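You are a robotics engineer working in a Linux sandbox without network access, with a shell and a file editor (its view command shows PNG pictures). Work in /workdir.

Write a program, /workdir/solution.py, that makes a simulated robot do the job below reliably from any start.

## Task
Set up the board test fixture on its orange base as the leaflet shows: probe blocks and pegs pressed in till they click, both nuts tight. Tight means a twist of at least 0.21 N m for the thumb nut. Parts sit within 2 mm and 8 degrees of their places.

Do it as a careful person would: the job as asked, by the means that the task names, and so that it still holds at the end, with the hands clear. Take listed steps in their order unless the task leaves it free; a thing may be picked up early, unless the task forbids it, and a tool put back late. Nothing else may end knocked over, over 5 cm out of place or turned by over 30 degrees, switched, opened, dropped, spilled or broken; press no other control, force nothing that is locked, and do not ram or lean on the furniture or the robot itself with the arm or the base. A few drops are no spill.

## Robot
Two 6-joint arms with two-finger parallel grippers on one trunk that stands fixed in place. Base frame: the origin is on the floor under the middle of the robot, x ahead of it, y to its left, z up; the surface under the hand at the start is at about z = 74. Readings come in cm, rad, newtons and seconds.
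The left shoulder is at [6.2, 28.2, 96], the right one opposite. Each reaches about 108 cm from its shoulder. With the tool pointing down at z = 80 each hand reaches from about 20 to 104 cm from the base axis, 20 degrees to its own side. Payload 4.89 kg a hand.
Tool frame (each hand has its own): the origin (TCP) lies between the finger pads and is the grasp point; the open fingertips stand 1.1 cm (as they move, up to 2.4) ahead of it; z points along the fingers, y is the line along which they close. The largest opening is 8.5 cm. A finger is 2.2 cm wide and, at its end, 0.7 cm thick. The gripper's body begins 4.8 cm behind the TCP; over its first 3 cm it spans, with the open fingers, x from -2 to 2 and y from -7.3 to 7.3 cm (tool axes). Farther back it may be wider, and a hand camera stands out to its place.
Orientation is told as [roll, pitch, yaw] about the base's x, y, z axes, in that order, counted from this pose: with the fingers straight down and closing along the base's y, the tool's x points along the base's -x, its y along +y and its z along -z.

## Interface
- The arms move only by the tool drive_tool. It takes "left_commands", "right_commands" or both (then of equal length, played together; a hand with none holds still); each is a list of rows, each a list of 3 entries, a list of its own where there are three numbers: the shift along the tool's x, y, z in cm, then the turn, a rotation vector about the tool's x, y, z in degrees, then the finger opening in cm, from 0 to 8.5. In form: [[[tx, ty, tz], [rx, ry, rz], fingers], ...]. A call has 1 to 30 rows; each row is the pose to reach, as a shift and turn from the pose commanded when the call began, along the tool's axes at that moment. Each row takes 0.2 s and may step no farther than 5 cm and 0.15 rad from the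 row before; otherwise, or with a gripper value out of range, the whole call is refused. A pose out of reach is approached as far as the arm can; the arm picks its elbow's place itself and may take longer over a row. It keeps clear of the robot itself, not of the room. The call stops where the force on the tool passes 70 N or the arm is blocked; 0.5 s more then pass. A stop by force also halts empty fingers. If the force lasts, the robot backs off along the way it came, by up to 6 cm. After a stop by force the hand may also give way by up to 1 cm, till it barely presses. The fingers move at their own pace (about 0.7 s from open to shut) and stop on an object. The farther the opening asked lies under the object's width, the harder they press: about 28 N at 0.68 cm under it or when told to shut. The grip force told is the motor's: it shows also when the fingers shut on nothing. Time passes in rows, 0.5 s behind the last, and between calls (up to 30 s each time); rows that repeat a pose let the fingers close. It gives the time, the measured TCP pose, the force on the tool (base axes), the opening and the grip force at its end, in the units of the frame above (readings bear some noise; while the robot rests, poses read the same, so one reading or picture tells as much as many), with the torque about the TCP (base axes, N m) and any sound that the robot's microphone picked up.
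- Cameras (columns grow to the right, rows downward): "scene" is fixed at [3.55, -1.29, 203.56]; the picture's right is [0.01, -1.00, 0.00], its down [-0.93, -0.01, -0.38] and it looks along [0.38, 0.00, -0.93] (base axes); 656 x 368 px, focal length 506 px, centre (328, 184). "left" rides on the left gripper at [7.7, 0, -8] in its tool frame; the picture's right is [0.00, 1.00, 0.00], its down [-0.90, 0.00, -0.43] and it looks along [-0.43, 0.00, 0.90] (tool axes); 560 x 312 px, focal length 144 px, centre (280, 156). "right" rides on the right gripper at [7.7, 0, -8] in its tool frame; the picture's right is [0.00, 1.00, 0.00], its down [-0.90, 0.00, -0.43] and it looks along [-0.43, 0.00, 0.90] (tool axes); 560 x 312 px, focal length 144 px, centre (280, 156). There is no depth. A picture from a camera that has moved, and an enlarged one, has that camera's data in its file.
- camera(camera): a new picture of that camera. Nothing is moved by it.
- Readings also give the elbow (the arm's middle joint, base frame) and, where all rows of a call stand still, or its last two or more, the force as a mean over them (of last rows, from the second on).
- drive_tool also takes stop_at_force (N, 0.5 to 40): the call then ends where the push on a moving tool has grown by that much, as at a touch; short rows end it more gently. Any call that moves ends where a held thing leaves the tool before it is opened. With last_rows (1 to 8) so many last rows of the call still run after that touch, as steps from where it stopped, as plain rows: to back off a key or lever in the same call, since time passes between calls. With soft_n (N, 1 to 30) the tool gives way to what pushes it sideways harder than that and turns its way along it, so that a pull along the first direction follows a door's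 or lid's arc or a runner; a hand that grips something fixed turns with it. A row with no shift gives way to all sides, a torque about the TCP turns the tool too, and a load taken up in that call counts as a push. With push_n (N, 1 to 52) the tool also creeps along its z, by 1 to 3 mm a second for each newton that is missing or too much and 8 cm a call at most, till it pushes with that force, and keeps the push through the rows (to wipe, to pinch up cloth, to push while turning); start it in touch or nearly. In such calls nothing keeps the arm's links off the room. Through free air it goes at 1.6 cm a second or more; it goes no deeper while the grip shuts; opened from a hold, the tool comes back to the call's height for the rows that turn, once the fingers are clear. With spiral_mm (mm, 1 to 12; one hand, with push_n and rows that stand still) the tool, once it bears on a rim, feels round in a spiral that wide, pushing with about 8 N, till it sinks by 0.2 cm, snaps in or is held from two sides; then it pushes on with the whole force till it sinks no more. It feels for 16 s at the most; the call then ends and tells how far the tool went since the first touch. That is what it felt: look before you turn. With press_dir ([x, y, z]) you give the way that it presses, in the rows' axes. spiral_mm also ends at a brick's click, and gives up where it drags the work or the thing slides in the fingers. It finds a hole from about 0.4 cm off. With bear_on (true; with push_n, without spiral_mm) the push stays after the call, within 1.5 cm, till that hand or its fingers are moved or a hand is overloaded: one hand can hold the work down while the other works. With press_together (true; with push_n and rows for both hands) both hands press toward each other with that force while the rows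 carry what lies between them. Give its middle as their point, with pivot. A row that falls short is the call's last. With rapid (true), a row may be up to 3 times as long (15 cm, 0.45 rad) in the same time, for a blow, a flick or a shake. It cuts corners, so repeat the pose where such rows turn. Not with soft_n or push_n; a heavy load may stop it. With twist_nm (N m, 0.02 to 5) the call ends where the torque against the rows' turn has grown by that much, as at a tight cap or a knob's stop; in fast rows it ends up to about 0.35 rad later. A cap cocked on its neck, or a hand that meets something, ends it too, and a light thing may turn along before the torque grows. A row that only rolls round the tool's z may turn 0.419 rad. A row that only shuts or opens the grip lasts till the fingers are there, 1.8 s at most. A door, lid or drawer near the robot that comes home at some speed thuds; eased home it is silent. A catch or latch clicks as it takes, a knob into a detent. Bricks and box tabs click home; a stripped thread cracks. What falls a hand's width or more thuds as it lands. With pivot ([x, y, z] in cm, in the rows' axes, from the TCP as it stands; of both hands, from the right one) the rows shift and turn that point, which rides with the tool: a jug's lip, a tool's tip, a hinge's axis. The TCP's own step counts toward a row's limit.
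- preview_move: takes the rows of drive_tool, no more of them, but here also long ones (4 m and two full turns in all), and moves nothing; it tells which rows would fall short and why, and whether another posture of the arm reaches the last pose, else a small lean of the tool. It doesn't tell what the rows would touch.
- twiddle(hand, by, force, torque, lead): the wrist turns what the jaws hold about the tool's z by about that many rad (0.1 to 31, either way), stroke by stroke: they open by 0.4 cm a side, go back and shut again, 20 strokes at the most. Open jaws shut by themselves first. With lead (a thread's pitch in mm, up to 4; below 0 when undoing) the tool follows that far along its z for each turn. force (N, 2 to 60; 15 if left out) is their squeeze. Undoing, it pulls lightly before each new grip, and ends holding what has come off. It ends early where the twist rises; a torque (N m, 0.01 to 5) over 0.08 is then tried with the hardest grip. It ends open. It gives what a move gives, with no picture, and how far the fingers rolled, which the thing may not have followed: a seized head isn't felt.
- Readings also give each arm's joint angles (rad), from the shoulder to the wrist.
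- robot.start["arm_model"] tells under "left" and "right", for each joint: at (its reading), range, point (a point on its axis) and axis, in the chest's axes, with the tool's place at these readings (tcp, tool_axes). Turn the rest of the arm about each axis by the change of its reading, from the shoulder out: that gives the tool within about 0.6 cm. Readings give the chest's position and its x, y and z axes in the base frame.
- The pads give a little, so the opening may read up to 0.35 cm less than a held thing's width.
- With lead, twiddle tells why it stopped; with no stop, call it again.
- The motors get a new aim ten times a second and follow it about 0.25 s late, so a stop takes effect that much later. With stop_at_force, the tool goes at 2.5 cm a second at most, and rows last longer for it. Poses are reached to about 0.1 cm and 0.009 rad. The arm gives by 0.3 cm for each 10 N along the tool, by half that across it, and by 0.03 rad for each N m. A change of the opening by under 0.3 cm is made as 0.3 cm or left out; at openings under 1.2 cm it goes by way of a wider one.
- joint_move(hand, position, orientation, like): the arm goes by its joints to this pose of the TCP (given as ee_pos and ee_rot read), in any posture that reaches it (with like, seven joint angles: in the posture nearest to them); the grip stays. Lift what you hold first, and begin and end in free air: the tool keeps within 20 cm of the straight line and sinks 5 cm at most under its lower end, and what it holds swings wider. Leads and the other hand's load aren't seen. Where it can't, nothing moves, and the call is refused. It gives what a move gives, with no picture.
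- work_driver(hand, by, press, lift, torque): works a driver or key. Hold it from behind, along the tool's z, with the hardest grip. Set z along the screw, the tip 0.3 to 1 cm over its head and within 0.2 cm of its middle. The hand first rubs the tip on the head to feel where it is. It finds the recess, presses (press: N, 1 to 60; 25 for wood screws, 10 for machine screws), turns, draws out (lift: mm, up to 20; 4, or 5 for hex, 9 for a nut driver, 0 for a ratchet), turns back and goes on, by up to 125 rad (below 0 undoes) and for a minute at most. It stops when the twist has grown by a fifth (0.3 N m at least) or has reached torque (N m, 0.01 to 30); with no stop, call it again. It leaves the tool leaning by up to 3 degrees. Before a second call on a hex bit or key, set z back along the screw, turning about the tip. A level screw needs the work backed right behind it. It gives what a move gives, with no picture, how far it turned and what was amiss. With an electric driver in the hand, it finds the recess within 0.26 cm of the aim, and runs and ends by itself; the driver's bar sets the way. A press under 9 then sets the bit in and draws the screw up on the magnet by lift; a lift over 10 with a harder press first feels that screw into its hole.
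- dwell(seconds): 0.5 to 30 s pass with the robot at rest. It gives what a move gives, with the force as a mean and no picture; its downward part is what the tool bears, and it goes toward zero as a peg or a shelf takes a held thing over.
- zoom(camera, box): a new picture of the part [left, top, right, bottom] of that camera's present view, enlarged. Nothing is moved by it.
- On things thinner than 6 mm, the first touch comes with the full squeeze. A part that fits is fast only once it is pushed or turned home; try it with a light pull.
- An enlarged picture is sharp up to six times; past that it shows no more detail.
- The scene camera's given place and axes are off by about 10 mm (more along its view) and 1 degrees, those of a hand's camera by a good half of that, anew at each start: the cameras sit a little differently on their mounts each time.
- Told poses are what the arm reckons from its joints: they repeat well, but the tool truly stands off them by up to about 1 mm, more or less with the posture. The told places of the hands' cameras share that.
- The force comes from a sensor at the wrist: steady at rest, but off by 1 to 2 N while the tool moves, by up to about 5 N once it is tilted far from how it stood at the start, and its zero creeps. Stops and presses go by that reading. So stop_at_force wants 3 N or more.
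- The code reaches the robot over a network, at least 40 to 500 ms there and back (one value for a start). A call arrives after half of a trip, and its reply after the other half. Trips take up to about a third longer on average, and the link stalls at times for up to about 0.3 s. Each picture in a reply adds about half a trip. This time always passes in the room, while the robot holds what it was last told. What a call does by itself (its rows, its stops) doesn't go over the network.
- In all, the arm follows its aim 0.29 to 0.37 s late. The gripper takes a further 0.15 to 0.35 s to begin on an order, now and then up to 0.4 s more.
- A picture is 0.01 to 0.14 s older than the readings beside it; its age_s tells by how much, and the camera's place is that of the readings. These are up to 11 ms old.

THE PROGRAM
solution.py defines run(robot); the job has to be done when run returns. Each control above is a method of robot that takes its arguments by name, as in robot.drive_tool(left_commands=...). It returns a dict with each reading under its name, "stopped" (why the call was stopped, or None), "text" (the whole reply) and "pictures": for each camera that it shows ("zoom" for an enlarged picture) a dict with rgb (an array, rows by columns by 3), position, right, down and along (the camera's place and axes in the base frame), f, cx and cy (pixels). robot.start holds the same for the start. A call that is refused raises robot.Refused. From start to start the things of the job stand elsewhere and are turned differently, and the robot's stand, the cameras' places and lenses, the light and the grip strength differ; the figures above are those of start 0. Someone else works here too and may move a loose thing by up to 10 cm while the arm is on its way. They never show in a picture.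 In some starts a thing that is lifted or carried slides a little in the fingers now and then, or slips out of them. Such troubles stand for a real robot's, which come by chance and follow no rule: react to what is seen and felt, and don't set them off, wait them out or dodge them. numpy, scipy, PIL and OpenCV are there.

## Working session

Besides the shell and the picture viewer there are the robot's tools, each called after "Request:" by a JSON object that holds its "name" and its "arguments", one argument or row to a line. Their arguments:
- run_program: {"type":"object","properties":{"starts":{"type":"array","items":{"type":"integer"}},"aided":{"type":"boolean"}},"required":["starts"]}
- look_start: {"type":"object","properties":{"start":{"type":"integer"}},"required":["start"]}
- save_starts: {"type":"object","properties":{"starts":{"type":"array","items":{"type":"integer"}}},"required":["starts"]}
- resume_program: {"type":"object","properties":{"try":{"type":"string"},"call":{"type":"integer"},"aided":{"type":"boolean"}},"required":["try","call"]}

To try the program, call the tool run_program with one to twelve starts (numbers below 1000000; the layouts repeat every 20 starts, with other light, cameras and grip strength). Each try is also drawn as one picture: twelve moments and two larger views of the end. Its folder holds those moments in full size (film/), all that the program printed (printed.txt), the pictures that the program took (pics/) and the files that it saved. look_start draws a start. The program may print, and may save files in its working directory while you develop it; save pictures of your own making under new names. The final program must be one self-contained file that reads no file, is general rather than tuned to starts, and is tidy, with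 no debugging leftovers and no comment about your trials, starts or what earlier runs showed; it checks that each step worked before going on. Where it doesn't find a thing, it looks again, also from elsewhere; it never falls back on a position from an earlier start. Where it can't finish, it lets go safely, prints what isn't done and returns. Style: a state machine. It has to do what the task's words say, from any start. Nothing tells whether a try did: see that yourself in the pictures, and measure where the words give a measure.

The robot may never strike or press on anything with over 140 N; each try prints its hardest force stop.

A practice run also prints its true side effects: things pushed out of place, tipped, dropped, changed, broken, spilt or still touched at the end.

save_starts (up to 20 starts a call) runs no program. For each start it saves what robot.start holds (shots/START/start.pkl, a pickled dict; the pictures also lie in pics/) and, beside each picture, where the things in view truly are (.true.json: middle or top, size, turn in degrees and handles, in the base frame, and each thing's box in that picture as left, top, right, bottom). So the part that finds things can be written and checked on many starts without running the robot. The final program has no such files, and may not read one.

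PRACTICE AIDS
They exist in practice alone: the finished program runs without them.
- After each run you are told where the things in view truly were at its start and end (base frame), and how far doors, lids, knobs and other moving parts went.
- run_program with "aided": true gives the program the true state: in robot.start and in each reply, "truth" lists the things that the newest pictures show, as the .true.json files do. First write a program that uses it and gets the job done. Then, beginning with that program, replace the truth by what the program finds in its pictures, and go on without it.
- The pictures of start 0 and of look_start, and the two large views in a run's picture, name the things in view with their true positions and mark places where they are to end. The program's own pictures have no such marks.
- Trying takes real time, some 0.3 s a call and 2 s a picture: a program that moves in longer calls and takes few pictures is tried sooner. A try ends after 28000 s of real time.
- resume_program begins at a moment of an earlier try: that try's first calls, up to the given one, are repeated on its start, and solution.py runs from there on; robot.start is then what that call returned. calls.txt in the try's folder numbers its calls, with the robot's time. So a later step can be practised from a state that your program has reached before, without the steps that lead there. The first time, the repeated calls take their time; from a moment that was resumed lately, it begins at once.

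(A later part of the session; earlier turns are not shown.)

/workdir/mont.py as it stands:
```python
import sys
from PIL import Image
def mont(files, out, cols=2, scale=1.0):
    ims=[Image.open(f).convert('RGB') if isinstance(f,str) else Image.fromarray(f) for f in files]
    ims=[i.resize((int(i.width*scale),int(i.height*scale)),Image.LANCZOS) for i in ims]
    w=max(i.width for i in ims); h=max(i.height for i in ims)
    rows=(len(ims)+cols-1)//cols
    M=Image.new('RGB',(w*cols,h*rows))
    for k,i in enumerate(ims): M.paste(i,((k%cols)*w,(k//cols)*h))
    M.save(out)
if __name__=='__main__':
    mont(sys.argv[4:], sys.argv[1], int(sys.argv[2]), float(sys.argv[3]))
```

```bash
cd /workdir && sed -n 261,500p src/50_job.py
```

```text
        thing, views = self.grip.thing, []
        self.take_arm(self.grip.arm)
        for _ in range(2):
            views.append(self.glance(thing.span(1.5), yaw_and_lean(self.grip.tool[:3, :3])[0], 7, but=thing, unlike=views))
            there = self.bench.refit(thing, views)
            if there and thing.score > SURE:
                break
        for _ in range(3):
            if not there:
                self.tell(f"The {thing.kind.name} is not where it was seen; looking again.")
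                self.bench.refuted.append((thing.kind, thing.middle))
                return self.after_failure(State.SURVEY)
            if not self.plan([thing], [self.arm]):
                break
            self.travel(self.grip.tool @ raised(-HOVER), self.grip.opening)
            views.append(self.arm.look(thing.span(0.7)))
            before, planned = thing.T, self.grip.tool
            there = self.bench.refit(thing, views)
            self.grip.follow(thing.T @ inverse(before))
            if there and gap(planned, self.grip.tool) < 0.6 and norm((planned - self.grip.tool)[:3, :3]) < 0.2:
                return State.PICK
        return self.after_failure(State.CHOOSE)

    # moving a part

    def pick(self):
        arm, grip = self.arm, self.grip
        arm.settle(grip.tool @ raised(-HOVER + 0.5))
        stopped = arm.drive(arm.path([grip.tool], 0.1), stop_at_force=8)
        if stopped:
            raise Trouble(f"the fingers met something on their way to the {grip.thing.kind.name}")
        arm.settle(grip.tool)
        arm.grip(0)
        if abs(arm.width - grip.width) > 0.4:
            raise Trouble(f"the fingers missed the {grip.thing.kind.name}")
        arm.load = grip.load()
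        arm.load.T[[0, 2], 3] += (inverse(arm.T) @ grip.tool)[[0, 2], 3]
        self.bench.lift(grip.thing)
        arm.go(shifted(arm.aim, LIFT * UP), speed=0.08)
        return State.CARRY

    def carry(self):
        """Looks at the seat with the part in hand, and lines the part up over it."""
        arm, bench, seat = self.arm, self.bench, self.seat_aim
        self.take_arm(arm)
        if seat.final:
            yaw = yaw_and_lean(self.best_placing(seat)[2][:3, :3])[0]
            large = arm.load.kind in (BOARD_KIND, BRIDGE_KIND)
            view = self.glance(Thing(BASE_KIND, bench.base).top(0.8), yaw, 11 if large else 5, 24)
            if not bench.follow_fixture([view], 1.0):
                self.tell("The fixture is not where it was seen; looking again.")
                return self.after_failure(State.SURVEY)
            seat = self.final_seat()
        self.placing = self.best_placing(seat)
        _, seat, tool, short = self.placing
        self.travel(shifted(tool, (max(seat.entry, short) + ABOVE) * UP))
        self.feel_load()
        return State.SEAT

    def best_placing(self, seat):
        arm = self.arm
        for bold in (False, True):
            for placing in self.planner(bold=bold).placings(arm, arm.aim, arm.load, self.grip.width, [seat]):
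                return placing
        raise Trouble(f"the {arm.load.kind.name} can't be brought to its place")

    def feel_load(self):
        if self.arm.width < self.grip.width - 0.4:
            raise Trouble(f"the {self.arm.load.kind.name} is no longer in the fingers")

    def seat(self):
        """Lowers the part into its seat, feeling round for it where it bears on the rim."""
        arm, step = self.arm, self.step
        _, seat, tool, short = self.placing
        home, rim = tool[2, 3] + short, tool[2, 3] + max(seat.entry, short)
        to_click, clicks = seat.final and step.clicks and not short, arm.clicks
        arm.settle(shifted(tool, (rim + 0.6 - tool[2, 3]) * UP))
        for _ in range(4):
            arm.lower(home - 0.1, (rim, home), 7)
            self.feel_load()
            before = arm.T[2, 3]
            if not seat.entry or (before < home + 0.25 and not to_click) or arm.clicks > clicks:
                break
            if short and before < rim - 0.5:
                arm.lower(home, (rim, home), 12)
                break
            arm.feel_round(step.push if seat.final else 8)
            self.feel_load()
            if arm.clicks > clicks or (before - arm.T[2, 3] < 0.1 and before < home + 0.5):
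                break
            if angle_between(arm.T[:3, 2], tool[:3, 2]) > 0.025:
                middle = arm.load.middle
                arm.drive(arm.path([pose(carry(arm.T, middle) - tool[:3, :3] @ middle, tool[:3, :3])], 0.2), stop_at_force=7)
        else:
            raise Trouble(f"the {step.kind.name} doesn't go into its place")
        step.clicked, self.left_at = arm.clicks > clicks, arm.T @ arm.load.T
        if step.kind is NUT_KIND and seat.final:
            if self.grip.tilt:
                self.let_go()
            return State.TIGHTEN
        self.let_go()
        if not seat.final:
            self.bench.loose.append(Thing(self.grip.thing.kind, seat.T))
            step.relays += 1
            return State.CHOOSE if step.relays < 4 else self.after_failure(State.CHOOSE)
        return State.PRESS if step.clicks and not step.clicked else State.CHECK

    def let_go(self):
        arm = self.arm
        arm.drive([arm.T])
        arm.grip(self.grip.width + 0.9)
        arm.load = None
        arm.go(arm.aim @ raised(-HOVER), speed=0.3)

    def tighten(self):
        """Runs the nut down its thread till the wrist feels it grow tight, and then tries for a firmer twist."""
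        arm, step, square = self.arm, self.step, self.arm.T
        if arm.load is None:
            square = self.tool_over(self.left_at[:3, 3] + NUT_KIND.grip_z * UP, angles(360, 15), 4.0)
            self.travel(square @ raised(-HOVER), 4.0)
            arm.settle(square, 0.2)
        arm.load = None
        step.tight = any(self.turn_nut(square, by, twist, 15)
                         and (self.turn_nut(square, 1.5, FIRM_TWIST, 60) or self.turn_nut(square, 1.5, twist, 60))
                         for by, twist in RUN_DOWN)
        arm.go(shifted(arm.aim, HOVER * UP), speed=0.3)
        return State.CHECK

    def turn_nut(self, square, by, twist, squeeze):
        """Turns the nut on and sets the hand square over it again; tells whether the twist was reached."""
        arm, deepest = self.arm, self.final_seat().T[2, 3] - THREAD + NUT_KIND.grip_z
        arm.twiddle(by=by, lead=1.0, torque=twist, force=squeeze)
        reached = "twist" in (arm.reply["stopped"] or "")
        arm.settle(pose((*square[:2, 3], max(deepest, arm.T[2, 3])), square[:3, :3]))
        return reached

    def tool_over(self, point, yaws, opening):
        """The best of the poses at a point with the fingers down."""
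        arm, planner = self.arm, self.planner()
        return min((pose(point, hand_turn(yaw)) for yaw in yaws),
                   key=lambda T: planner.strain(arm, T, 5) - 4 * planner.room(T, opening)
                   + 0.1 * abs(arm.unwound(T)[0] - arm.unwound(arm.T)[0]))

    def press(self):
        """Presses the part home with the fingertips."""
        arm, step, seat = self.arm, self.step, self.final_seat()
        opening, top = (0.0, 0.0) if step.kind is PEG_KIND else (0.55, 1.8)
        yaws = yaw_of(seat.T) + (angles(360, 15) if step.kind is PEG_KIND else np.array([PI / 2, -PI / 2]))
        tool = self.tool_over(seat.T[:3, 3] + (top + fingertip(opening)) * UP, yaws, opening)
        proud = max(0.0, (self.left_at - seat.T)[2, 3])
        self.travel(shifted(tool, (proud + 1.8) * UP), opening, [Thing(step.kind, shifted(seat.T, proud * UP))])
        arm.settle(shifted(tool, (proud + 0.7) * UP))
        clicks = arm.clicks
        arm.lower(tool[2, 3] - 0.75, (tool[2, 3],), 24)
        step.presses += 1
        step.clicked = arm.clicks > clicks or (step.presses > 1 and arm.T[2, 3] < tool[2, 3] + 0.1)
        arm.go(shifted(tool, HOVER * UP), speed=0.5)
        return State.CHECK

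    def check(self):
        """Sees whether the part sits in its place, and what is to be done if it doesn't."""
        arm, step, bench = self.arm, self.step, self.bench
        place = shifted(self.final_seat().T, -THREAD * UP * (step.kind is NUT_KIND))
        thing, views, off = Thing(step.kind, place), [], None
        self.take_arm(arm)
        if arm.opening < 1.0:
            arm.grip(3.0)
        if gap(arm.T, place) < 9:
            views.append(arm.look(thing.span(1.0)))
            off = bench.misfit(thing, views)
        if off is None or off > 0.2:
            thing = Thing(step.kind, place)
            views.append(self.glance(thing.span(1.5), yaw_and_lean(arm.T[:3, :3])[0], 7, but=thing, unlike=views))
            off = bench.misfit(thing, views)
        if off is None:
            self.tell(f"The {step.kind.name} isn't in its place; looking for it.")
            return self.after_failure(State.SURVEY)
        if off < 0.3 and step.clicked == step.clicks and step.tight == (step.kind is NUT_KIND):
            bench.fitted.append(Thing(step.kind, inverse(bench.base) @ place))
            self.steps.pop(0)
            return State.CHOOSE
        self.tell(f"The {step.kind.name} isn't home yet.")
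        self.left_at = thing.T
        if step.clicks or step.kind is NUT_KIND:
            return self.after_failure(State.PRESS if step.clicks else State.TIGHTEN)
        bench.loose.append(thing)
        return self.after_failure(State.LOCATE if self.plan([thing], self.arms) else State.SURVEY)

    # when a step fails, and at the end

    def recover(self):
        arm = self.arm
        if self.bench is None:
            return State.CALIBRATE if self.mishaps < 3 else State.FINISH
        arm.note(self.robot.dwell(seconds=1.0))
        arm.aim = arm.T
        if arm.load and arm.width > self.grip.width - 0.4:
            self.rise(arm, self.bench.base[2, 3] + STUD_TOP + 8)
            return self.after_failure(State.CARRY)
        arm.load = None
        arm.grip(max(arm.width, self.grip.opening if self.grip else 3.0))
        arm.drive(arm.path([arm.aim @ raised(-HOVER)], 0.3))
        arm.aim = arm.T
        if not self.steps:
            return State.FINISH
        return self.after_failure(State.CHECK if gap(arm.T, self.final_seat().T) < 9 else State.SURVEY)

    def set_down(self):
        """Lays a part that can't be fitted on a bare spot of the bench."""
        arm, obstacles = self.arm, self.bench.obstacles()
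        hang = arm.aim[2, 3] - lowest(arm.aim, self.hand_and_load())
        goals = [pose((*spot, TABLE_Z + hang + 1.5), arm.aim[:3, :3]) for spot in self.bench.free_spots]
        goals = [T for T in goals if arm.posture(T) and clearance(carry_balls(T, self.hand_and_load()), obstacles) > 1]
        if goals:
            self.travel(min(goals, key=lambda T: gap(T, arm.T)))
        arm.lower(TABLE_Z + hang - 0.1, (TABLE_Z + hang,), 5)
        self.let_go()
        return State.FINISH

    def finish(self):
        if self.arm.load:
            return State.SET_DOWN
        for arm in self.arms:
            self.rise(arm, 100)
        go_together({arm: arm.parking for arm in self.arms})
        return State.DONE


def run(robot):
    Job(robot).run()
```

```bash
cd /workdir && cat src/35_bench.py
```

```text
# ---------------------------------------------------------------- what lies on the bench

TABLE = Solid(pose((60, 0, TABLE_Z - 5)), (200, 200, 5))
SUPERSTRUCTURE = box(0, 0, 10.6, 2.6, 0, 7.7)  # the room that the finished fixture takes over its base
LEAFLET_LEAN = rad(28)
TALL_CLUTTER, LOW_CLUTTER = 24.0, 2.1
LIKELY, SURE = 0.28, 0.52


class Thing:
    """One thing of a kind at a pose."""

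    def __init__(self, kind, T, score=1.0):
        self.kind, self.T, self.score = kind, T, score

    @property
    def solids(self):
        return moved(self.kind.shape.solids, self.T)

    @property
    def middle(self):
        return carry(self.T, self.kind.shape.middle)

    @property
    def bottom(self):
        return lowest(np.eye(4), self.balls())

    def span(self, margin):
        """Points that a picture of the thing has to hold."""
        points = carry(self.T, self.kind.shape.corners)
        return np.vstack([points + margin * step for step in np.vstack([np.eye(3), -np.eye(3)])[[0, 1, 3, 4]]])

    def top(self, margin):
        """The corners of the top of its first solid, with a margin."""
        solid = self.solids[0]
        return carry(solid.T, [(x, y, solid.half[2]) for x, y in corners(*(solid.half[:2] + margin))])

    def balls(self, count=None):
        """The thing's first so many solids as balls that fill them."""
        balls = []
        for solid in self.solids[:count]:
            radius = max(solid.half.min(), 0.2)
            spans = [np.linspace(-room, room, 1 + math.ceil(room / max(radius, 0.8)))
                     for room in np.maximum(solid.half - radius, 0)]
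            balls += [np.r_[carry(solid.T, point), radius] for point in itertools.product(*spans)]
        return np.array(balls)


def slab(points, height):
    """The upright box over some places on the bench."""
    (x, y), size, angle = cv2.minAreaRect(points.astype(np.float32))
    if np.prod(np.ptp(points, axis=0)) < 1.2 * np.prod(size):
        (x, y), size, angle = (points.min(0) + points.max(0)) / 2, np.ptp(points, axis=0), 0
    return Solid(flat(x, y, TABLE_Z + height / 2, rad(angle)), (size[0] / 2, size[1] / 2, height / 2))


def leaning_sheet(points):
    """The leaflet, from the places that it covers: it leans away from the straight near edge of them."""
    near = np.array([(points[points[:, 1] == y, 0].min(), y) for y in np.unique(points[:, 1])[::3]])
    lines = [(a, unit(b - a)) for a, b in zip(near, near[len(near) // 4:])]
    offs = [np.abs((near - a) @ (-d[1], d[0])) for a, d in lines]
    foot = near[max(offs, key=lambda off: (off < 0.5).sum()) < 0.5]
    along = unit(np.r_[np.polyfit(foot[:, 1], foot[:, 0], 1)[0], 1, 0])
    up = np.cross(along, UP) * math.sin(LEAFLET_LEAN) + UP * math.cos(LEAFLET_LEAN)
    T = pose((*(foot[0] + foot[-1]) / 2, TABLE_Z), np.c_[np.cross(along, up), along, up])
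    return box(2, 0, 2.3, max(22.0, norm(foot[-1] - foot[0]) / 2 + 1), 0, 32).moved(T)


class Bench:
    """The fixture with what is fitted to it, the loose things, and all else that is in the way."""

    def __init__(self, base):
        self.base, self.fitted, self.loose = base, [], []
        self.clutter, self.rests, self.free_spots, self.refuted = [], [], [], []
        self.chart = Chart(base[:3, 3] - (36, 48, 0), base[:3, 3] + (32, 58, 0))

    def fixture(self):
        """The base with the fitted parts as one shape."""
        edges = [np.c_[carry(part.T, part.kind.shape.edges[:, :3]), part.kind.shape.edges[:, 3:] @ part.T[:3, :3].T]
                 for part in self.fitted if part.kind in (BOARD_KIND, BRIDGE_KIND)]
        return Shape(BASE.solids + [solid for part in self.fitted for solid in part.solids], [BASE.edges] + edges[-1:])

    def solids(self, but=None):
        return moved(self.fixture().solids, self.base) + [solid for thing in self.loose if thing is not but
                                                          for solid in thing.solids]

    def obstacles(self, but=None, bold=False):
        """All that is in the way of taking a thing; low clutter can't be as high as marked where that thing lies."""
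        return self.solids(but) + [solid for solid in self.clutter + self.rests if solid.half[2] > LOW_CLUTTER
                                   or not (bold or but and clearance(but.balls(1), [solid]) < -0.1)]

    def all_of(self, kind):
        return [thing for thing in self.loose if thing.kind is kind]

    def sockets(self, kind):
        """The tray's places in which parts of a kind stand."""
        row = 0 if kind is POST_KIND else -TRAY_PITCH if kind.shape is BLOCK else None
        return [tray.T @ flat(x, row, 0, PI / 2) for tray in self.all_of(TRAY_KIND) for x in TRAY_ROWS if row is not None]

    def ground(self):
        """The height of the level tops on which a small part can lie."""
        tops = [BASE.solids[0].moved(self.base)]
        tops += [part.solids[0].moved(self.base) for part in self.fitted if part.kind in (BOARD_KIND, BRIDGE_KIND)]
        tops += [thing.solids[0] for thing in self.loose if thing.kind in (TRAY_KIND, PLATE_KIND, BRIDGE_KIND)]
        return self.chart.ground(tops)

    def rate(self, views, kind, T, freedom, solids, shape=None):
        """A thing near this pose, fitted to the pictures and scored by its edges and colours."""
        shape = shape or kind.shape
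        views = best_views(views, carry(T, shape.middle), 4)
        T, share = fit(views, shape, T, freedom, solids, reaches=(0.3, 0.2, 0.1))
        ways = [T, T @ HALF_TURN] if kind in (BASE_KIND, BOARD_KIND, PLATE_KIND) else [T]
        colours = [colour_match(views, kind, way, solids) for way in ways]
        score = math.sqrt(share * edge_match(views, shape, T, solids)) * max(colours)
        thing = Thing(kind, ways[int(np.argmax(colours))], score)
        thing.score *= 0.6 ** sum(kind is other and norm(place - thing.middle) < 1.0 for other, place in self.refuted)
        return thing

    def candidates(self, views, kind, count, ground):
        solids = self.solids()
        sockets = self.sockets(kind)
        found = [self.rate(views, kind, T, (0.1, 0.1, 0, 0, 0, 0.02), solids) for T in sockets]
        for rest, yaws in kind.rests[1 if kind is POST_KIND or kind.shape is BLOCK else 0:]:
            if sum(thing.score > SURE for thing in found) < count:
                found += [self.rate(views, kind, T, ON_LEVEL, solids)
                          for _, T in sweep(self.chart, views, kind.shape, rest, yaws, ground, solids, 2 * count + 6)]
        if kind is BOARD_KIND:
            found += [self.rate(views, kind, T, ANY_WAY, solids) for T in board_guesses(views)]
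        return found

    def accept(self, candidates, counts):
        """Takes the best candidates that don't overlap what is known."""
        for thing in sorted(candidates, key=lambda one: -one.score):
            if thing.score > LIKELY and len(self.all_of(thing.kind)) < counts[thing.kind]:
                if clearance(thing.balls(1), self.solids() + (self.rests + self.clutter) * (thing.score < 0.36)) > -0.45:
                    self.loose.append(thing)

    def follow_base(self, views, radius=0.0):
        """Fits the base anew near its known pose; tells whether it was there."""
        shape, solids = self.fixture(), [solid for thing in self.loose for solid in thing.solids]
        T = snap(views[0], shape, self.base, radius, solids) if radius else self.base
        T, share = fit(views, shape, T, ON_LEVEL, solids, reaches=(0.4, 0.25, 0.12, 0.06))
        if share > 0.5:
            self.base = T
        return share > 0.5

    def follow_fixture(self, views, radius):
        """As follow_base, and fits the bridge as well, since it has some play on its studs."""
        if not self.follow_base(views, radius):
            return False
        for part in self.fitted:
            if part.kind is BRIDGE_KIND:
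                above = [solid for other in self.fitted if other.T[2, 3] > part.T[2, 3] for solid in other.solids]
                T, share = fit(views, BRIDGE, self.base @ part.T, (0.3, 0.3, 0, 0, 0, 0.02),
                               moved(above + BASE.solids, self.base))
                part.T = inverse(self.base) @ T if share > 0.5 else part.T
        return True

    def refit(self, thing, views):
        """Fits a loose thing anew from close by; tells whether it is still there."""
        kind, solids = thing.kind, self.solids(thing)
        starts = [thing.T] + [thing.T @ end_for_end(NUT_THICK)] * (kind is NUT_KIND)
        starts += [snap(views[-1], kind.shape, T, 0.8, solids) for T in starts]
        freedoms = {(1, 1, 0, 0, 0, 0.3): 1.0 if kind is BOARD_KIND else 1.2}
        if len(views) > 1 or kind is BOARD_KIND:
            freedoms[ANY_WAY] = 1.0
        found = [(self.rate(views, kind, T, freedom, solids), freedom) for T in starts for freedom in freedoms]
        best, freedom = max(found, key=lambda one: one[0].score * freedoms[one[1]] * (one[0].bottom > TABLE_Z - 0.3))
        if best.score < LIKELY or norm(best.middle - thing.middle) > 1.5:
            return False
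        T = fit(views, kind.shape, best.T, freedom, solids, reaches=(0.08, 0.05))[0]
        if kind.is_round and T[:3, 2] @ thing.T[:3, 2] > 0:
            T[:3, :3] = turn_onto(thing.T[:3, 2], T[:3, 2]) @ thing.T[:3, :3]
        thing.T, thing.score = T, best.score
        return True

    def misfit(self, thing, views):
        """Fits a part that should be in its place, and gives how far off it is; None if it isn't there."""
        place, solids = thing.T, self.solids()
        found = [self.rate(views, thing.kind, shifted(place, z * UP), (0.1, 0.1, 0.5, 0, 0, 0.05), solids)
                 for z in (0, 0.45, 0.9)]
        best = max(found, key=lambda one: one.score)
        thing.score = best.score
        if best.score < LIKELY or (thing.kind is BOARD_KIND and best.T[:3, 0] @ place[:3, 0] < 0):
            return None
        thing.T = best.T
        return gap(best.T, place)

    def lift(self, thing):
        """Notes that a thing has been taken up; the rest that a large one lay on stays behind."""
        self.loose.remove(thing)
        if thing.kind in (BOARD_KIND, BRIDGE_KIND) and thing.T[2, 3] > TABLE_Z + 1.5 and gap(thing.T, self.base) > 9:
            self.rests.append(box(0, 0, 7.4, 2.7, 0, LOW_CLUTTER).moved(flat(*thing.T[:2, 3], TABLE_Z, yaw_of(thing.T))))

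    def take_stock(self, views, counts):
        """Finds the fixture and the loose things anew; counts tells how many of each kind are still loose."""
        self.loose, table = [], self.chart.ground([])
        if not self.follow_base(best_views(views, self.base[:3, 3], 4)):
            found = [self.rate(views, BASE_KIND, T, ON_LEVEL, [], self.fixture())
                     for _, T in sweep(self.chart, views, self.fixture(), *BASE_KIND.rests[0], table, [], 5)]
            self.base = max(found, key=lambda one: one.score).T if found else self.base
        large = [TRAY_KIND, BRIDGE_KIND, PLATE_KIND, BOARD_KIND]
        counts = {TRAY_KIND: 1, PLATE_KIND: 1, **counts}
        for kind in large:
            if counts.get(kind):
                self.accept(self.candidates(views, kind, 1, table), counts)
        ground = self.ground()
        self.accept([thing for kind, count in counts.items() if count and kind not in large
                     for thing in self.candidates(views, kind, count, ground)], counts)
        self.map_clutter(views)

    def map_clutter(self, views):
        """Marks large things that aren't parts as obstacles, and notes where the bench is bare."""
        chart, solids = self.chart, self.solids()
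        colours, seen = chart.mosaic(views, TABLE_Z, solids)
        known = np.any([chart.covers(solid.corners()) for solid in solids], 0)
        other = seen & (cv2.dilate(known.astype(np.uint8), np.ones((5, 5))) == 0)
        value, whole = colours.max(2), np.ones((9, 9))
        white = other & ((value > 1.6) | ((value > 1.15) & (colours[..., 0] > colours[..., 2])))
        white = cv2.morphologyEx(cv2.medianBlur(white.astype(np.uint8), 3), cv2.MORPH_CLOSE, whole)
        self.clutter = [leaning_sheet(points) if np.ptp(points[:, 1]) > 30 else slab(points, TALL_CLUTTER)
                        for points in chart.patches(white, 30) if points[:, 0].mean() > self.base[0, 3]]
        nearby = cv2.medianBlur(np.clip(np.where(other, value, 1.0) * 100, 0, 255).astype(np.uint8), 151) / 100
        tint = colours / np.maximum(colours.mean(2, keepdims=True), 0.01)
        dark = other & (value < 0.75 * nearby) & (np.ptp(tint, axis=2) < 0.12)
        self.clutter += [slab(points, LOW_CLUTTER)
                         for points in chart.patches(cv2.morphologyEx(dark.astype(np.uint8), cv2.MORPH_OPEN, whole), 8)
                         if np.ptp(points, axis=0).max() < 20 and min(cv2.minAreaRect(points.astype(np.float32))[1]) > 1.9]
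        bare = other & (np.abs(value / np.maximum(nearby, 0.1) - 1) < 0.2) & (norm(tint - (0.97, 1.01, 1.02), axis=2) < 0.06)
        room = cv2.distanceTransform(np.pad(cv2.medianBlur(bare.astype(np.uint8), 3), 1), cv2.DIST_L2, 3)[1:-1, 1:-1]
        self.free_spots = chart.xy[::14, ::14][room[::14, ::14] * chart.pitch > 4.0]
```

```bash
cd /workdir && cat dev.py && cat ana.py sh.py && grep -n "peg 14" runs/022_start21/log.txt | head -3 && awk '/== choose \[peg 14\]/{p=1} p' runs/022_start21/log.txt | cut -c1-230 | head -120
```

```text
import pickle, builtins, os, time, traceback
OUT = open("log.txt", "w")
np.set_printoptions(precision=2, suppress=True, linewidth=200)
def say(*a): builtins.print(*a, file=OUT, flush=True)
def P(T): return f"{T[:3,3]} yaw {np.degrees(yaw_of(T)):.1f} tilt {np.degrees(tilt_of(T)):.1f}"
LOG, CALLS, NOW = [], [], dict(state='', job=None, n=0, clock=0.0)
SKIP = ('left', 'right', 'chest', 'clock')
class Proxy:
    def __init__(self, robot):
        self._r = robot; self.start = robot.start; self.Refused = robot.Refused
    def __getattr__(self, name):
        f = getattr(self._r, name)
        def call(**kw):
            NOW['n'] += 1
            if NOW['n'] > 1500 or NOW['clock'] > 2600: raise KeyboardInterrupt
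            r = f(**kw)
            job = NOW['job']; side = job.arm.side if job else 'left'
            NOW['clock'] = r.get('clock', NOW['clock'])
            rec = {k: v for k, v in r.items() if k not in ('pictures',)}
            rec.update(n=NOW['n'], name=name, state=NOW['state'], side=side,
                       load=(job.arm.load.kind.name, job.arm.load.T.copy()) if job and job.arm.load else None)
            CALLS.append(rec)
            if name not in ('camera', 'zoom') and side + '_ee_pos' in r:
                extra = '|'.join(l for l in r['text'].split('\n') if l and not l.startswith(SKIP) and not l.startswith('truth'))
                extra = extra.replace('the commanded pose is now the measured one', '').replace("the commanded pose now lies on the row's line, as far along as the tool got", '').replace('the force on the tool changed by as much as was asked', 'force')
                opts = {k: v for k, v in kw.items() if not k.endswith('_commands') and k != 'press_dir'}
                rows = max([len(v) for k, v in kw.items() if k.endswith('_commands')] + [0])
                say(f"      #{NOW['n']} {name} {rows} {opts or ''} t={r['clock']:.0f} {side[0]} p={np.array(r[side+'_ee_pos'])} F={np.round(r[side+'_wrist_force'],1)} Mz={r[side+'_ft_torque'][2]:.2f} w={r[side+'_width']:.2f} g={r[side+'_grasp_force']:.0f} {extra[:300]}")
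            return r
        return call
_look = Arm.look
def look(self, *a, **k):
    v = _look(self, *a, **k)
    job = NOW['job']
    LOG.append(dict(name=NOW['state'], n=NOW['n'], side=self.side, jpg=cv2.imencode('.png', v.rgb)[1], told=v.told, f=v.f, centre=v.centre, tool=v.tool,
                    width=self.width, load=(self.load.kind.name, self.load.T.copy()) if self.load else None, offset=self.lens.offset.copy(), gains=self.lens.gains.copy(),
                    step=job.steps[0].kind.name if job.steps else '', base=job.bench.base.copy() if job.bench else None,
                    fitted=[(t.kind.name, t.T.copy()) for t in job.bench.fitted] if job.bench else [],
                    loose=[(t.kind.name, t.T.copy()) for t in job.bench.loose] if job.bench else []))
    say(f"      #{NOW['n']} pic {len(LOG)-1} {self.side}")
    return v
Arm.look = look
def traced(cls, name, show):
    f = getattr(cls, name)
    def g(self, *a, **k):
        r = f(self, *a, **k)
        say('    ' + name + ': ' + show(self, r, *a))
        return r
    setattr(cls, name, g)
traced(Bench, 'refit', lambda b, r, t, v: f"{r} {t.kind.name} {P(t.T)} score {t.score:.2f}")
traced(Bench, 'misfit', lambda b, r, t, v: f"{r} {t.kind.name} {P(t.T)} score {t.score:.2f}")
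traced(Bench, 'follow_base', lambda b, r, *a: f"{r} {P(b.base)}")
traced(Bench, 'take_stock', lambda b, r, *a: ''.join(f"\n        {t.kind.name} {P(t.T)} {t.score:.2f}" for t in b.loose))
traced(Job, 'plan', lambda j, r, *a: f"{r}" + (f" {j.grip.arm.side} {j.grip.thing.kind.name} at {j.grip.thing.middle} tilt {np.degrees(j.grip.tilt):.0f} w {j.grip.width} open {j.grip.opening:.1f} cost {j.grip.cost:.2f} final {j.seat_aim.final} {j.seat_aim.T[:3,3]}" if r else ''))
def wrap_state(name):
    f = getattr(Job, name)
    def g(self):
        NOW['state'] = name; NOW['job'] = self
        say(f"== {name} [{self.steps[0].kind.name if self.steps else ''} {18-len(self.steps)}] t={NOW['clock']:.0f} cpu={time.process_time():.0f} call={NOW['n']}")
        if os.path.exists('/workdir/STOP'): raise KeyboardInterrupt
        if name == 'choose':
            SNAP[NOW['n']] = snapshot(self)
        return f(self)
    setattr(Job, name, g)
SNAP = {}
def snapshot(job):
    b = job.bench
    return dict(base=b.base, fitted=[(t.kind.name, t.T) for t in b.fitted], loose=[(t.kind.name, t.T, t.score) for t in b.loose],
                clutter=[(s.T, s.half) for s in b.clutter], free=b.free_spots, rests=[(s.T, s.half) for s in b.rests], steps=len(job.steps),
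                lens=[(a.lens.offset, a.lens.gains) for a in job.arms], aims=[(a.aim, a.opening) for a in job.arms], chart=b.chart.low)
for _s in State:
    if _s is not State.DONE: wrap_state(_s.name.lower())
Job.tell = lambda self, text: say('!! ' + text)
KINDS = {k.name: k for k in [BASE_KIND, TRAY_KIND, PLATE_KIND, POST_KIND, BOARD_KIND, SLEEVE_KIND, BRIDGE_KIND, NUT_KIND, PEG_KIND, *BLOCK_KINDS.values()]}
def restore(robot, folder, call, s):
    snap_ = pickle.load(open(f'/workdir/runs/{folder}/snap.pkl', 'rb'))[call]
    proxy = Proxy(robot); now = robot.dwell(seconds=0.5)
    proxy.start = pickle.load(open(f'/workdir/runs/{folder}/start.pkl', 'rb'))
    job = Job(proxy)
    for a, (off, gains), (aim, op) in zip(job.arms, snap_['lens'], snap_['aims']):
        a.lens.offset, a.lens.gains = off, gains
        a.note(now); a.aim, a.opening = aim, op
    b = job.bench = Bench(pose((*(snap_["chart"] + (36, 48)), 77.2))); b.base = snap_['base']
    b.fitted = [Thing(KINDS[n], T) for n, T in snap_['fitted']]
    b.loose = [Thing(KINDS[n], T, sc) for n, T, sc in snap_['loose']]
    b.clutter = [Solid(T, h) for T, h in snap_['clutter']]; b.free_spots = snap_["free"]; b.rests = [Solid(T, h) for T, h in snap_.get("rests", [])]
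    job.steps = job.steps[len(job.steps) - snap_['steps']:]; job.surveys = 1
    NOW['n'] = call + 1
    return job, proxy
def run(robot):
    try:
        if os.path.exists('/workdir/RESUME'):
            folder, call = open('/workdir/RESUME').read().split()[:2]
            job, proxy = restore(robot, folder, int(call), 0)
            first = State.CHOOSE
        else:
            proxy = Proxy(robot); job = Job(proxy); first = State.CALIBRATE
        pickle.dump(proxy.start, open('start.pkl', 'wb'))
        NOW['job'] = job
        if os.path.exists('/workdir/hook.py'): exec(open('/workdir/hook.py').read(), globals())
        job.run(first)
        say('END left', len(job.steps), 'clock', NOW['clock'])
    except BaseException:
        say(traceback.format_exc())
    finally:
        pickle.dump(LOG, open('log.pkl', 'wb')); pickle.dump(CALLS, open('calls.pkl', 'wb')); pickle.dump(SNAP, open('snap.pkl', 'wb'))
import sys,pickle,glob,numpy as np,cv2
from lib import *
from mont import mont
np.set_printoptions(precision=2,suppress=True,linewidth=190)
KINDS = {k.name: k for k in [BASE_KIND, TRAY_KIND, PLATE_KIND, POST_KIND, BOARD_KIND, SLEEVE_KIND, BRIDGE_KIND, NUT_KIND, PEG_KIND, *BLOCK_KINDS.values()]}
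def folder(r): return sorted(glob.glob(f"runs/{int(str(r).split(chr(95))[0]):03d}_start"+(str(r).split(chr(95))[1] if chr(95) in str(r) else "*")))[0]
def pics(r): return pickle.load(open(folder(r)+'/log.pkl','rb'))
def calls(r): return pickle.load(open(folder(r)+'/calls.pkl','rb'))
def P(T): return f"{T[:3,3]} yaw {np.degrees(yaw_of(T)):.1f} tilt {np.degrees(tilt_of(T)):.1f}"
def view(d,lens=None,load=True):
    if lens is None:
        l=Lens(); l.offset=d['offset']; l.gains=d['gains']
    else: l=lens[d['side']]
    T=d['told']; v=View(dict(rgb=cv2.imdecode(d['jpg'],1),position=T[:3,3],right=T[:3,0],down=T[:3,1],along=T[:3,2],f=d['f'],cx=d['centre'][0],cy=d['centre'][1]),l)
    v.tool=d['tool']; s=hand_solids(d['width'])
    if d['load'] and load: s=s+Thing(KINDS[d['load'][0]],d['load'][1]).solids
    v.screens=moved(s,d['tool']); v.name=d['name']; v.side=d['side']; return v
def bench(d):
    b=Bench(d['base']); b.fitted=[Thing(KINDS[n],T) for n,T in d['fitted']]; b.loose=[Thing(KINDS[n],T) for n,T in d['loose']]; return b
def draw(v,items=(),sc=1,txt=None,solids=()):
    im=cv2.resize(np.ascontiguousarray(v.rgb),None,fx=sc,fy=sc,interpolation=cv2.INTER_CUBIC)
    for sh,T in items:
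        Pp,_=v.outline(sh,T,solids)
        for u in v.project(Pp): cv2.circle(im,(int(u[0]*sc),int(u[1]*sc)),1,(255,0,255),-1)
    cv2.putText(im,txt or getattr(v,'name',''),(3,12),0,0.45,(255,255,0),1)
    return im
import sys,pickle,glob,numpy as np,cv2
from mont import mont
from ana import folder; run=folder(sys.argv[1])
LOG=pickle.load(open(run+'/log.pkl','rb'))
cols=int(sys.argv[2]); sc=float(sys.argv[3])
sel=sys.argv[4:]
ims=[]
for k,d in enumerate(LOG):
    if not sel or str(k) in sel or d['name'] in sel or any('-' in s and s[0].isdigit() and int(s.split('-')[0])<=k<=int(s.split('-')[1]) for s in sel):
        im=np.ascontiguousarray(d['rgb'] if 'rgb' in d else cv2.imdecode(d['jpg'],1)).copy(); cv2.putText(im,f"{k} {d['name']}",(3,14),0,0.55,(255,255,0),1); ims.append(im)
print(len(LOG),len(ims)); mont(ims,'v/a.png',cols,sc)
580:== choose [peg 14] t=1004 cpu=37 call=376
582:== locate [peg 14] t=1004 cpu=38 call=376
591:== pick [peg 14] t=1015 cpu=39 call=381
== choose [peg 14] t=1004 cpu=37 call=376
    plan: True left peg at [61.75 38.46 74.56] tilt 60 w 1.4 open 2.6 cost 0.52 final True [67.18  7.05 84.8 ]
== locate [peg 14] t=1004 cpu=38 call=376
      #377 drive_tool 17  t=1010 r p=[ 37.92 -49.87 103.88] F=[-1.1 -0.9  0.1] Mz=0.01 w=4.25 g=0 
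      #378 drive_tool 11  t=1013 l p=[61.42 45.71 86.91] F=[ 0.3 -0.6  0.6] Mz=0.00 w=6.16 g=0 
      #379 pic 85 left
    refit: True peg [59.49 37.6  74.87] yaw 18.4 tilt 83.0 score 0.65
    plan: True left peg at [61.84 38.4  74.56] tilt 60 w 1.4 open 2.6 cost 0.36 final True [67.18  7.05 84.8 ]
      #380 drive_tool 6  t=1015 l p=[58.47 37.29 80.22] F=[0.4 0.2 0.5] Mz=0.00 w=2.65 g=0 
      #381 pic 86 left
    refit: True peg [59.39 37.65 75.03] yaw 18.4 tilt 82.3 score 0.63
== pick [peg 14] t=1015 cpu=39 call=381
      #382 drive_tool 1  t=1017 l p=[58.67 37.42 79.92] F=[0.8 0.7 0.8] Mz=-0.02 w=2.65 g=0 
      #383 drive_tool 7 {'stop_at_force': 8} t=1019 l p=[59.78 37.81 77.06] F=[0.7 0.2 0.6] Mz=0.00 w=2.65 g=0 
      #384 drive_tool 1  t=1020 l p=[59.77 37.81 77.06] F=[0.5 0.  0.6] Mz=0.01 w=2.65 g=0 
      #385 drive_tool 1  t=1021 l p=[59.78 37.81 77.07] F=[0.6 0.2 0.9] Mz=-0.01 w=1.40 g=35 
      #386 drive_tool 5  t=1023 l p=[59.78 37.78 78.63] F=[0.9 1.  0.6] Mz=-0.07 w=1.40 g=35 
== carry [peg 14] t=1023 cpu=39 call=386
      #387 drive_tool 11  t=1026 l p=[67.79  8.29 92.48] F=[0.  1.3 0.6] Mz=-0.01 w=1.40 g=35 
      #388 pic 87 left
    follow_base: True [68.86  3.05 77.2 ] yaw -89.5 tilt 0.0
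      #389 drive_tool 10  t=1029 l p=[69.    8.14 89.1 ] F=[-2.  -1.7  1.2] Mz=0.03 w=1.40 g=35 
== seat [peg 14] t=1029 cpu=39 call=389
      #390 drive_tool 1  t=1030 l p=[68.98  8.14 88.89] F=[-1.5 -1.7  0.5] Mz=0.00 w=1.40 g=35 
      #391 drive_tool 21 {'stop_at_force': 7} t=1035 l p=[68.96  8.17 86.05] F=[-1.9 -2.6  1.1] Mz=-0.06 w=1.40 g=35 stopped in row 21 (left hand): force; 
      #392 drive_tool 3 {'stop_at_force': 12} t=1036 l p=[68.98  8.17 86.01] F=[-1.6 -0.9  8.8] Mz=-0.10 w=1.40 g=35 
      #393 drive_tool 1  t=1037 l p=[68.98  8.14 86.02] F=[-1.4 -3.5  1.1] Mz=-0.02 w=1.40 g=35 
      #394 drive_tool 1  t=1039 l p=[68.98  8.15 86.02] F=[-2.  -2.   0.4] Mz=0.00 w=2.38 g=0 
      #395 drive_tool 3  t=1040 l p=[71.71  9.68 87.83] F=[-1.8 -2.3  0.2] Mz=-0.07 w=2.38 g=0 
== press [peg 14] t=1040 cpu=39 call=395
      #396 drive_tool 10  t=1043 l p=[67.29  7.1  90.33] F=[ 0.  -0.1  0.4] Mz=0.00 w=0.00 g=28 
      #397 drive_tool 1  t=1044 l p=[67.2   6.99 89.24] F=[ 0.6 -0.1  1.3] Mz=0.00 w=0.00 g=29 
      #398 drive_tool 1  t=1045 l p=[67.2   7.   89.26] F=[0.4 0.  1.3] Mz=0.00 w=0.00 g=28 
      #399 drive_tool 1  t=1046 l p=[67.17  7.09 89.26] F=[0.6 0.2 0.5] Mz=0.00 w=0.00 g=28 
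      #400 drive_tool 15 {'stop_at_force': 24} t=1050 l p=[67.26  7.04 87.21] F=[-2.9  1.1 16. ] Mz=0.01 w=0.00 g=25 heard: snap
      #401 drive_tool 2  t=1051 l p=[67.23  7.08 90.87] F=[ 0.  -0.6  0.1] Mz=-0.03 w=0.00 g=28 
== check [peg 14] t=1051 cpu=39 call=401
      #402 drive_tool 1  t=1053 l p=[67.22  7.07 90.88] F=[ 0.  -0.1 -0.2] Mz=-0.02 w=3.00 g=0 
      #403 pic 88 left
    misfit: 0.11600659967704131 peg [67.24  7.1  84.69] yaw -89.7 tilt 0.0 score 0.40
== choose [peg 15] t=1053 cpu=39 call=403
    plan: True left peg at [79.37 11.32 74.56] tilt 60 w 1.4 open 2.6 cost 0.65 final True [70.4   7.08 84.8 ]
== locate [peg 15] t=1053 cpu=40 call=403
      #404 drive_tool 21  t=1059 l p=[84.91  6.64 86.94] F=[ 0.4 -0.5  0.5] Mz=0.01 w=3.00 g=0 
      #405 pic 89 left
    refit: True peg [80.35 13.57 74.87] yaw -114.5 tilt 83.0 score 0.64
    plan: True left peg at [79.3  11.33 74.56] tilt 60 w 1.4 open 2.6 cost 0.37 final True [70.4   7.08 84.8 ]
      #406 drive_tool 6  t=1061 l p=[80.78 14.51 80.18] F=[0.2 0.1 0.8] Mz=0.04 w=2.61 g=0 
      #407 pic 90 left
    refit: True peg [80.34 13.56 74.87] yaw -114.5 tilt 83.0 score 0.63
== pick [peg 15] t=1061 cpu=41 call=407
      #408 drive_tool 1  t=1062 l p=[80.71 14.3  79.79] F=[-0.9 -0.2  1.1] Mz=0.08 w=2.61 g=0 
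      #409 drive_tool 7 {'stop_at_force': 8} t=1065 l p=[80.19 13.21 76.87] F=[ 0.3 -0.1  0.8] Mz=0.01 w=2.61 g=0 
      #410 drive_tool 1  t=1066 l p=[80.19 13.22 76.89] F=[ 0.2 -0.2  0.9] Mz=0.02 w=2.61 g=0 
      #411 drive_tool 1  t=1067 l p=[80.19 13.22 76.88] F=[ 0.2 -0.1  1. ] Mz=0.03 w=1.40 g=35 
      #412 drive_tool 5  t=1069 l p=[80.22 13.23 78.5 ] F=[ 0.4 -1.1  0.4] Mz=-0.03 w=1.40 g=35 
== carry [peg 15] t=1069 cpu=41 call=412
      #413 drive_tool 12  t=1072 l p=[73.89  1.28 92.44] F=[ 0.3 -0.4  0.4] Mz=-0.01 w=1.40 g=35 
      #414 pic 91 left
    follow_base: True [68.81  3.06 77.2 ] yaw -89.7 tilt 0.0
      #415 drive_tool 10  t=1075 l p=[70.43  5.04 89.1 ] F=[-0.4 -0.9  0.7] Mz=-0.06 w=1.40 g=35 
== seat [peg 15] t=1075 cpu=41 call=415
      #416 drive_tool 1  t=1076 l p=[70.42  5.04 88.87] F=[-0.8 -0.8  1. ] Mz=-0.11 w=1.40 g=34 
      #417 drive_tool 21 {'stop_at_force': 7} t=1078 l p=[70.42  5.1  88.18] F=[-0.5 -0.6  1.2] Mz=-0.08 w=1.40 g=35 stopped in row 9 (left hand): force; 
      #418 drive_tool 2 {'push_n': 5, 'spiral_mm': 4} t=1084 l p=[70.35  5.18 86.11] F=[ 1.  -0.7  1. ] Mz=0.03 w=1.36 g=35 the left tool went since the first touch: [-0.05, 0.02, -1.92]|stopped in row 2 (left hand): it sank and b
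      #419 drive_tool 5 {'stop_at_force': 7} t=1085 l p=[70.35  5.18 86.06] F=[ 0.2 -0.5  1.5] Mz=-0.03 w=1.36 g=35 stopped in row 4 (left hand): force; 
      #420 drive_tool 3 {'stop_at_force': 12} t=1087 l p=[70.36  5.15 86.02] F=[-0.9 -0.1 10.8] Mz=-0.01 w=1.36 g=35 
      #421 drive_tool 1  t=1088 l p=[70.36  5.15 86.02] F=[-0.3 -0.5  1.9] Mz=-0.05 w=1.36 g=35 
      #422 drive_tool 1  t=1089 l p=[70.36  5.15 86.02] F=[-0.3 -1.3  1.5] Mz=-0.05 w=2.22 g=0 
      #423 drive_tool 3  t=1090 l p=[70.39  2.   87.85] F=[-1.  -0.7  0.7] Mz=-0.15 w=2.26 g=0 
== press [peg 15] t=1090 cpu=41 call=423
!! press: there is no clear way
== recover [peg 15] t=1090 cpu=41 call=423
      #424 dwell 0 {'seconds': 1.0} t=1092 l p=[70.36  2.07 87.83] F=[-0.8 -0.8  0.7] Mz=-0.13 w=2.26 g=0 
      #425 drive_tool 1  t=1094 l p=[70.36  2.07 87.83] F=[-1.  -0.8  0.8] Mz=-0.16 w=2.57 g=0 
      #426 drive_tool 3  t=1095 l p=[70.32  1.71 87.95] F=[ 0.  -0.9  0.5] Mz=-0.02 w=2.57 g=0 
== check [peg 15] t=1095 cpu=41 call=426
      #427 pic 92 left
    misfit: 0.9757290362746116 peg [70.34  7.16 85.77] yaw -89.8 tilt 0.0 score 0.36
!! check: there is no place to look from
== recover [peg 15] t=1095 cpu=42 call=427
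      #428 dwell 0 {'seconds': 1.0} t=1098 l p=[70.32  1.71 87.95] F=[-0.1 -0.9  0.6] Mz=-0.03 w=2.57 g=0 
      #429 drive_tool 1  t=1098 l p=[70.32  1.71 87.95] F=[-0.2 -0.8  0.6] Mz=-0.05 w=2.57 g=0 
      #430 drive_tool 3  t=1099 l p=[70.21  1.54 88.16] F=[ 0.3 -1.4  0.4] Mz=0.00 w=2.57 g=0 
== check [peg 15] t=1099 cpu=42 call=430
      #431 pic 93 left
    misfit: 0.9335798969331088 peg [70.35  7.17 85.73] yaw -89.8 tilt 0.0 score 0.33
!! check: there is no place to look from
== recover [peg 15] t=1099 cpu=43 call=431
      #432 dwell 0 {'seconds': 1.0} t=1102 l p=[70.22  1.56 88.15] F=[ 0.3 -1.4  0.7] Mz=0.00 w=2.57 g=0 
      #433 drive_tool 1  t=1103 l p=[70.22  1.56 88.15] F=[ 0.1 -1.5  0.6] Mz=-0.01 w=2.57 g=0 
      #434 drive_tool 3  t=1104 l p=[70.13  1.36 88.24] F=[-0.3 -0.8  0.5] Mz=-0.05 w=2.57 g=0 
== check [peg 15] t=1104 cpu=43 call=434
      #435 pic 94 left
    misfit: None peg [70.37  7.09 84.8 ] yaw -89.8 tilt 0.0 score 0.22
!! check: there is no place to look from
== recover [peg 15] t=1104 cpu=44 call=435
      #436 dwell 0 {'seconds': 1.0} t=1107 l p=[70.13  1.37 88.24] F=[-0.2 -0.8  0.3] Mz=-0.05 w=2.57 g=0 
      #437 drive_tool 1  t=1108 l p=[70.13  1.37 88.24] F=[-0.3 -0.8  0.3] Mz=-0.05 w=2.57 g=0 
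      #438 drive_tool 3  t=1109 l p=[70.01  1.18 88.4 ] F=[-0.1 -0.8  0.3] Mz=-0.03 w=2.57 g=0 
== check [peg 15] t=1109 cpu=44 call=438
      #439 pic 95 left
    misfit: None peg [70.37  7.09 84.8 ] yaw -89.8 tilt 0.0 score 0.22
!! check: there is no place to look from
== recover [peg 15] t=1109 cpu=45 call=439
      #440 dwell 0 {'seconds': 1.0} t=1112 l p=[70.01  1.18 88.41] F=[ 0.  -0.8  0.3] Mz=-0.02 w=2.57 g=0 
      #441 drive_tool 1  t=1112 l p=[70.01  1.18 88.41] F=[ 0.1 -0.8  0.2] Mz=-0.01 w=2.57 g=0 
      #442 drive_tool 3  t=1114 l p=[70.    1.05 88.46] F=[ 0.2 -1.4  0.5] Mz=0.01 w=2.57 g=0 
== check [peg 15] t=1114 cpu=45 call=442
      #443 pic 96 left
    misfit: 0.9164520179714307 peg [70.34  7.14 85.71] yaw -89.8 tilt 0.0 score 0.31
!! check: there is no place to look from
== recover [peg 15] t=1114 cpu=46 call=443
      #444 dwell 0 {'seconds': 1.0} t=1116 l p=[70.    1.05 88.47] F=[ 0.3 -1.6  0.5] Mz=0.01 w=2.57 g=0 
      #445 drive_tool 1  t=1117 l p=[70.    1.05 88.47] F=[ 0.3 -1.4  0.7] Mz=0.02 w=2.57 g=0 
      #446 drive_tool 3  t=1118 l p=[69.89  0.84 88.63] F=[-0.6 -0.7  0.3] Mz=-0.09 w=2.57 g=0 
== check [peg 15] t=1118 cpu=46 call=446
      #447 pic 97 left
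    misfit: None peg [70.37  7.09 84.8 ] yaw -89.8 tilt 0.0 score 0.26
!! check: there is no place to look from
```

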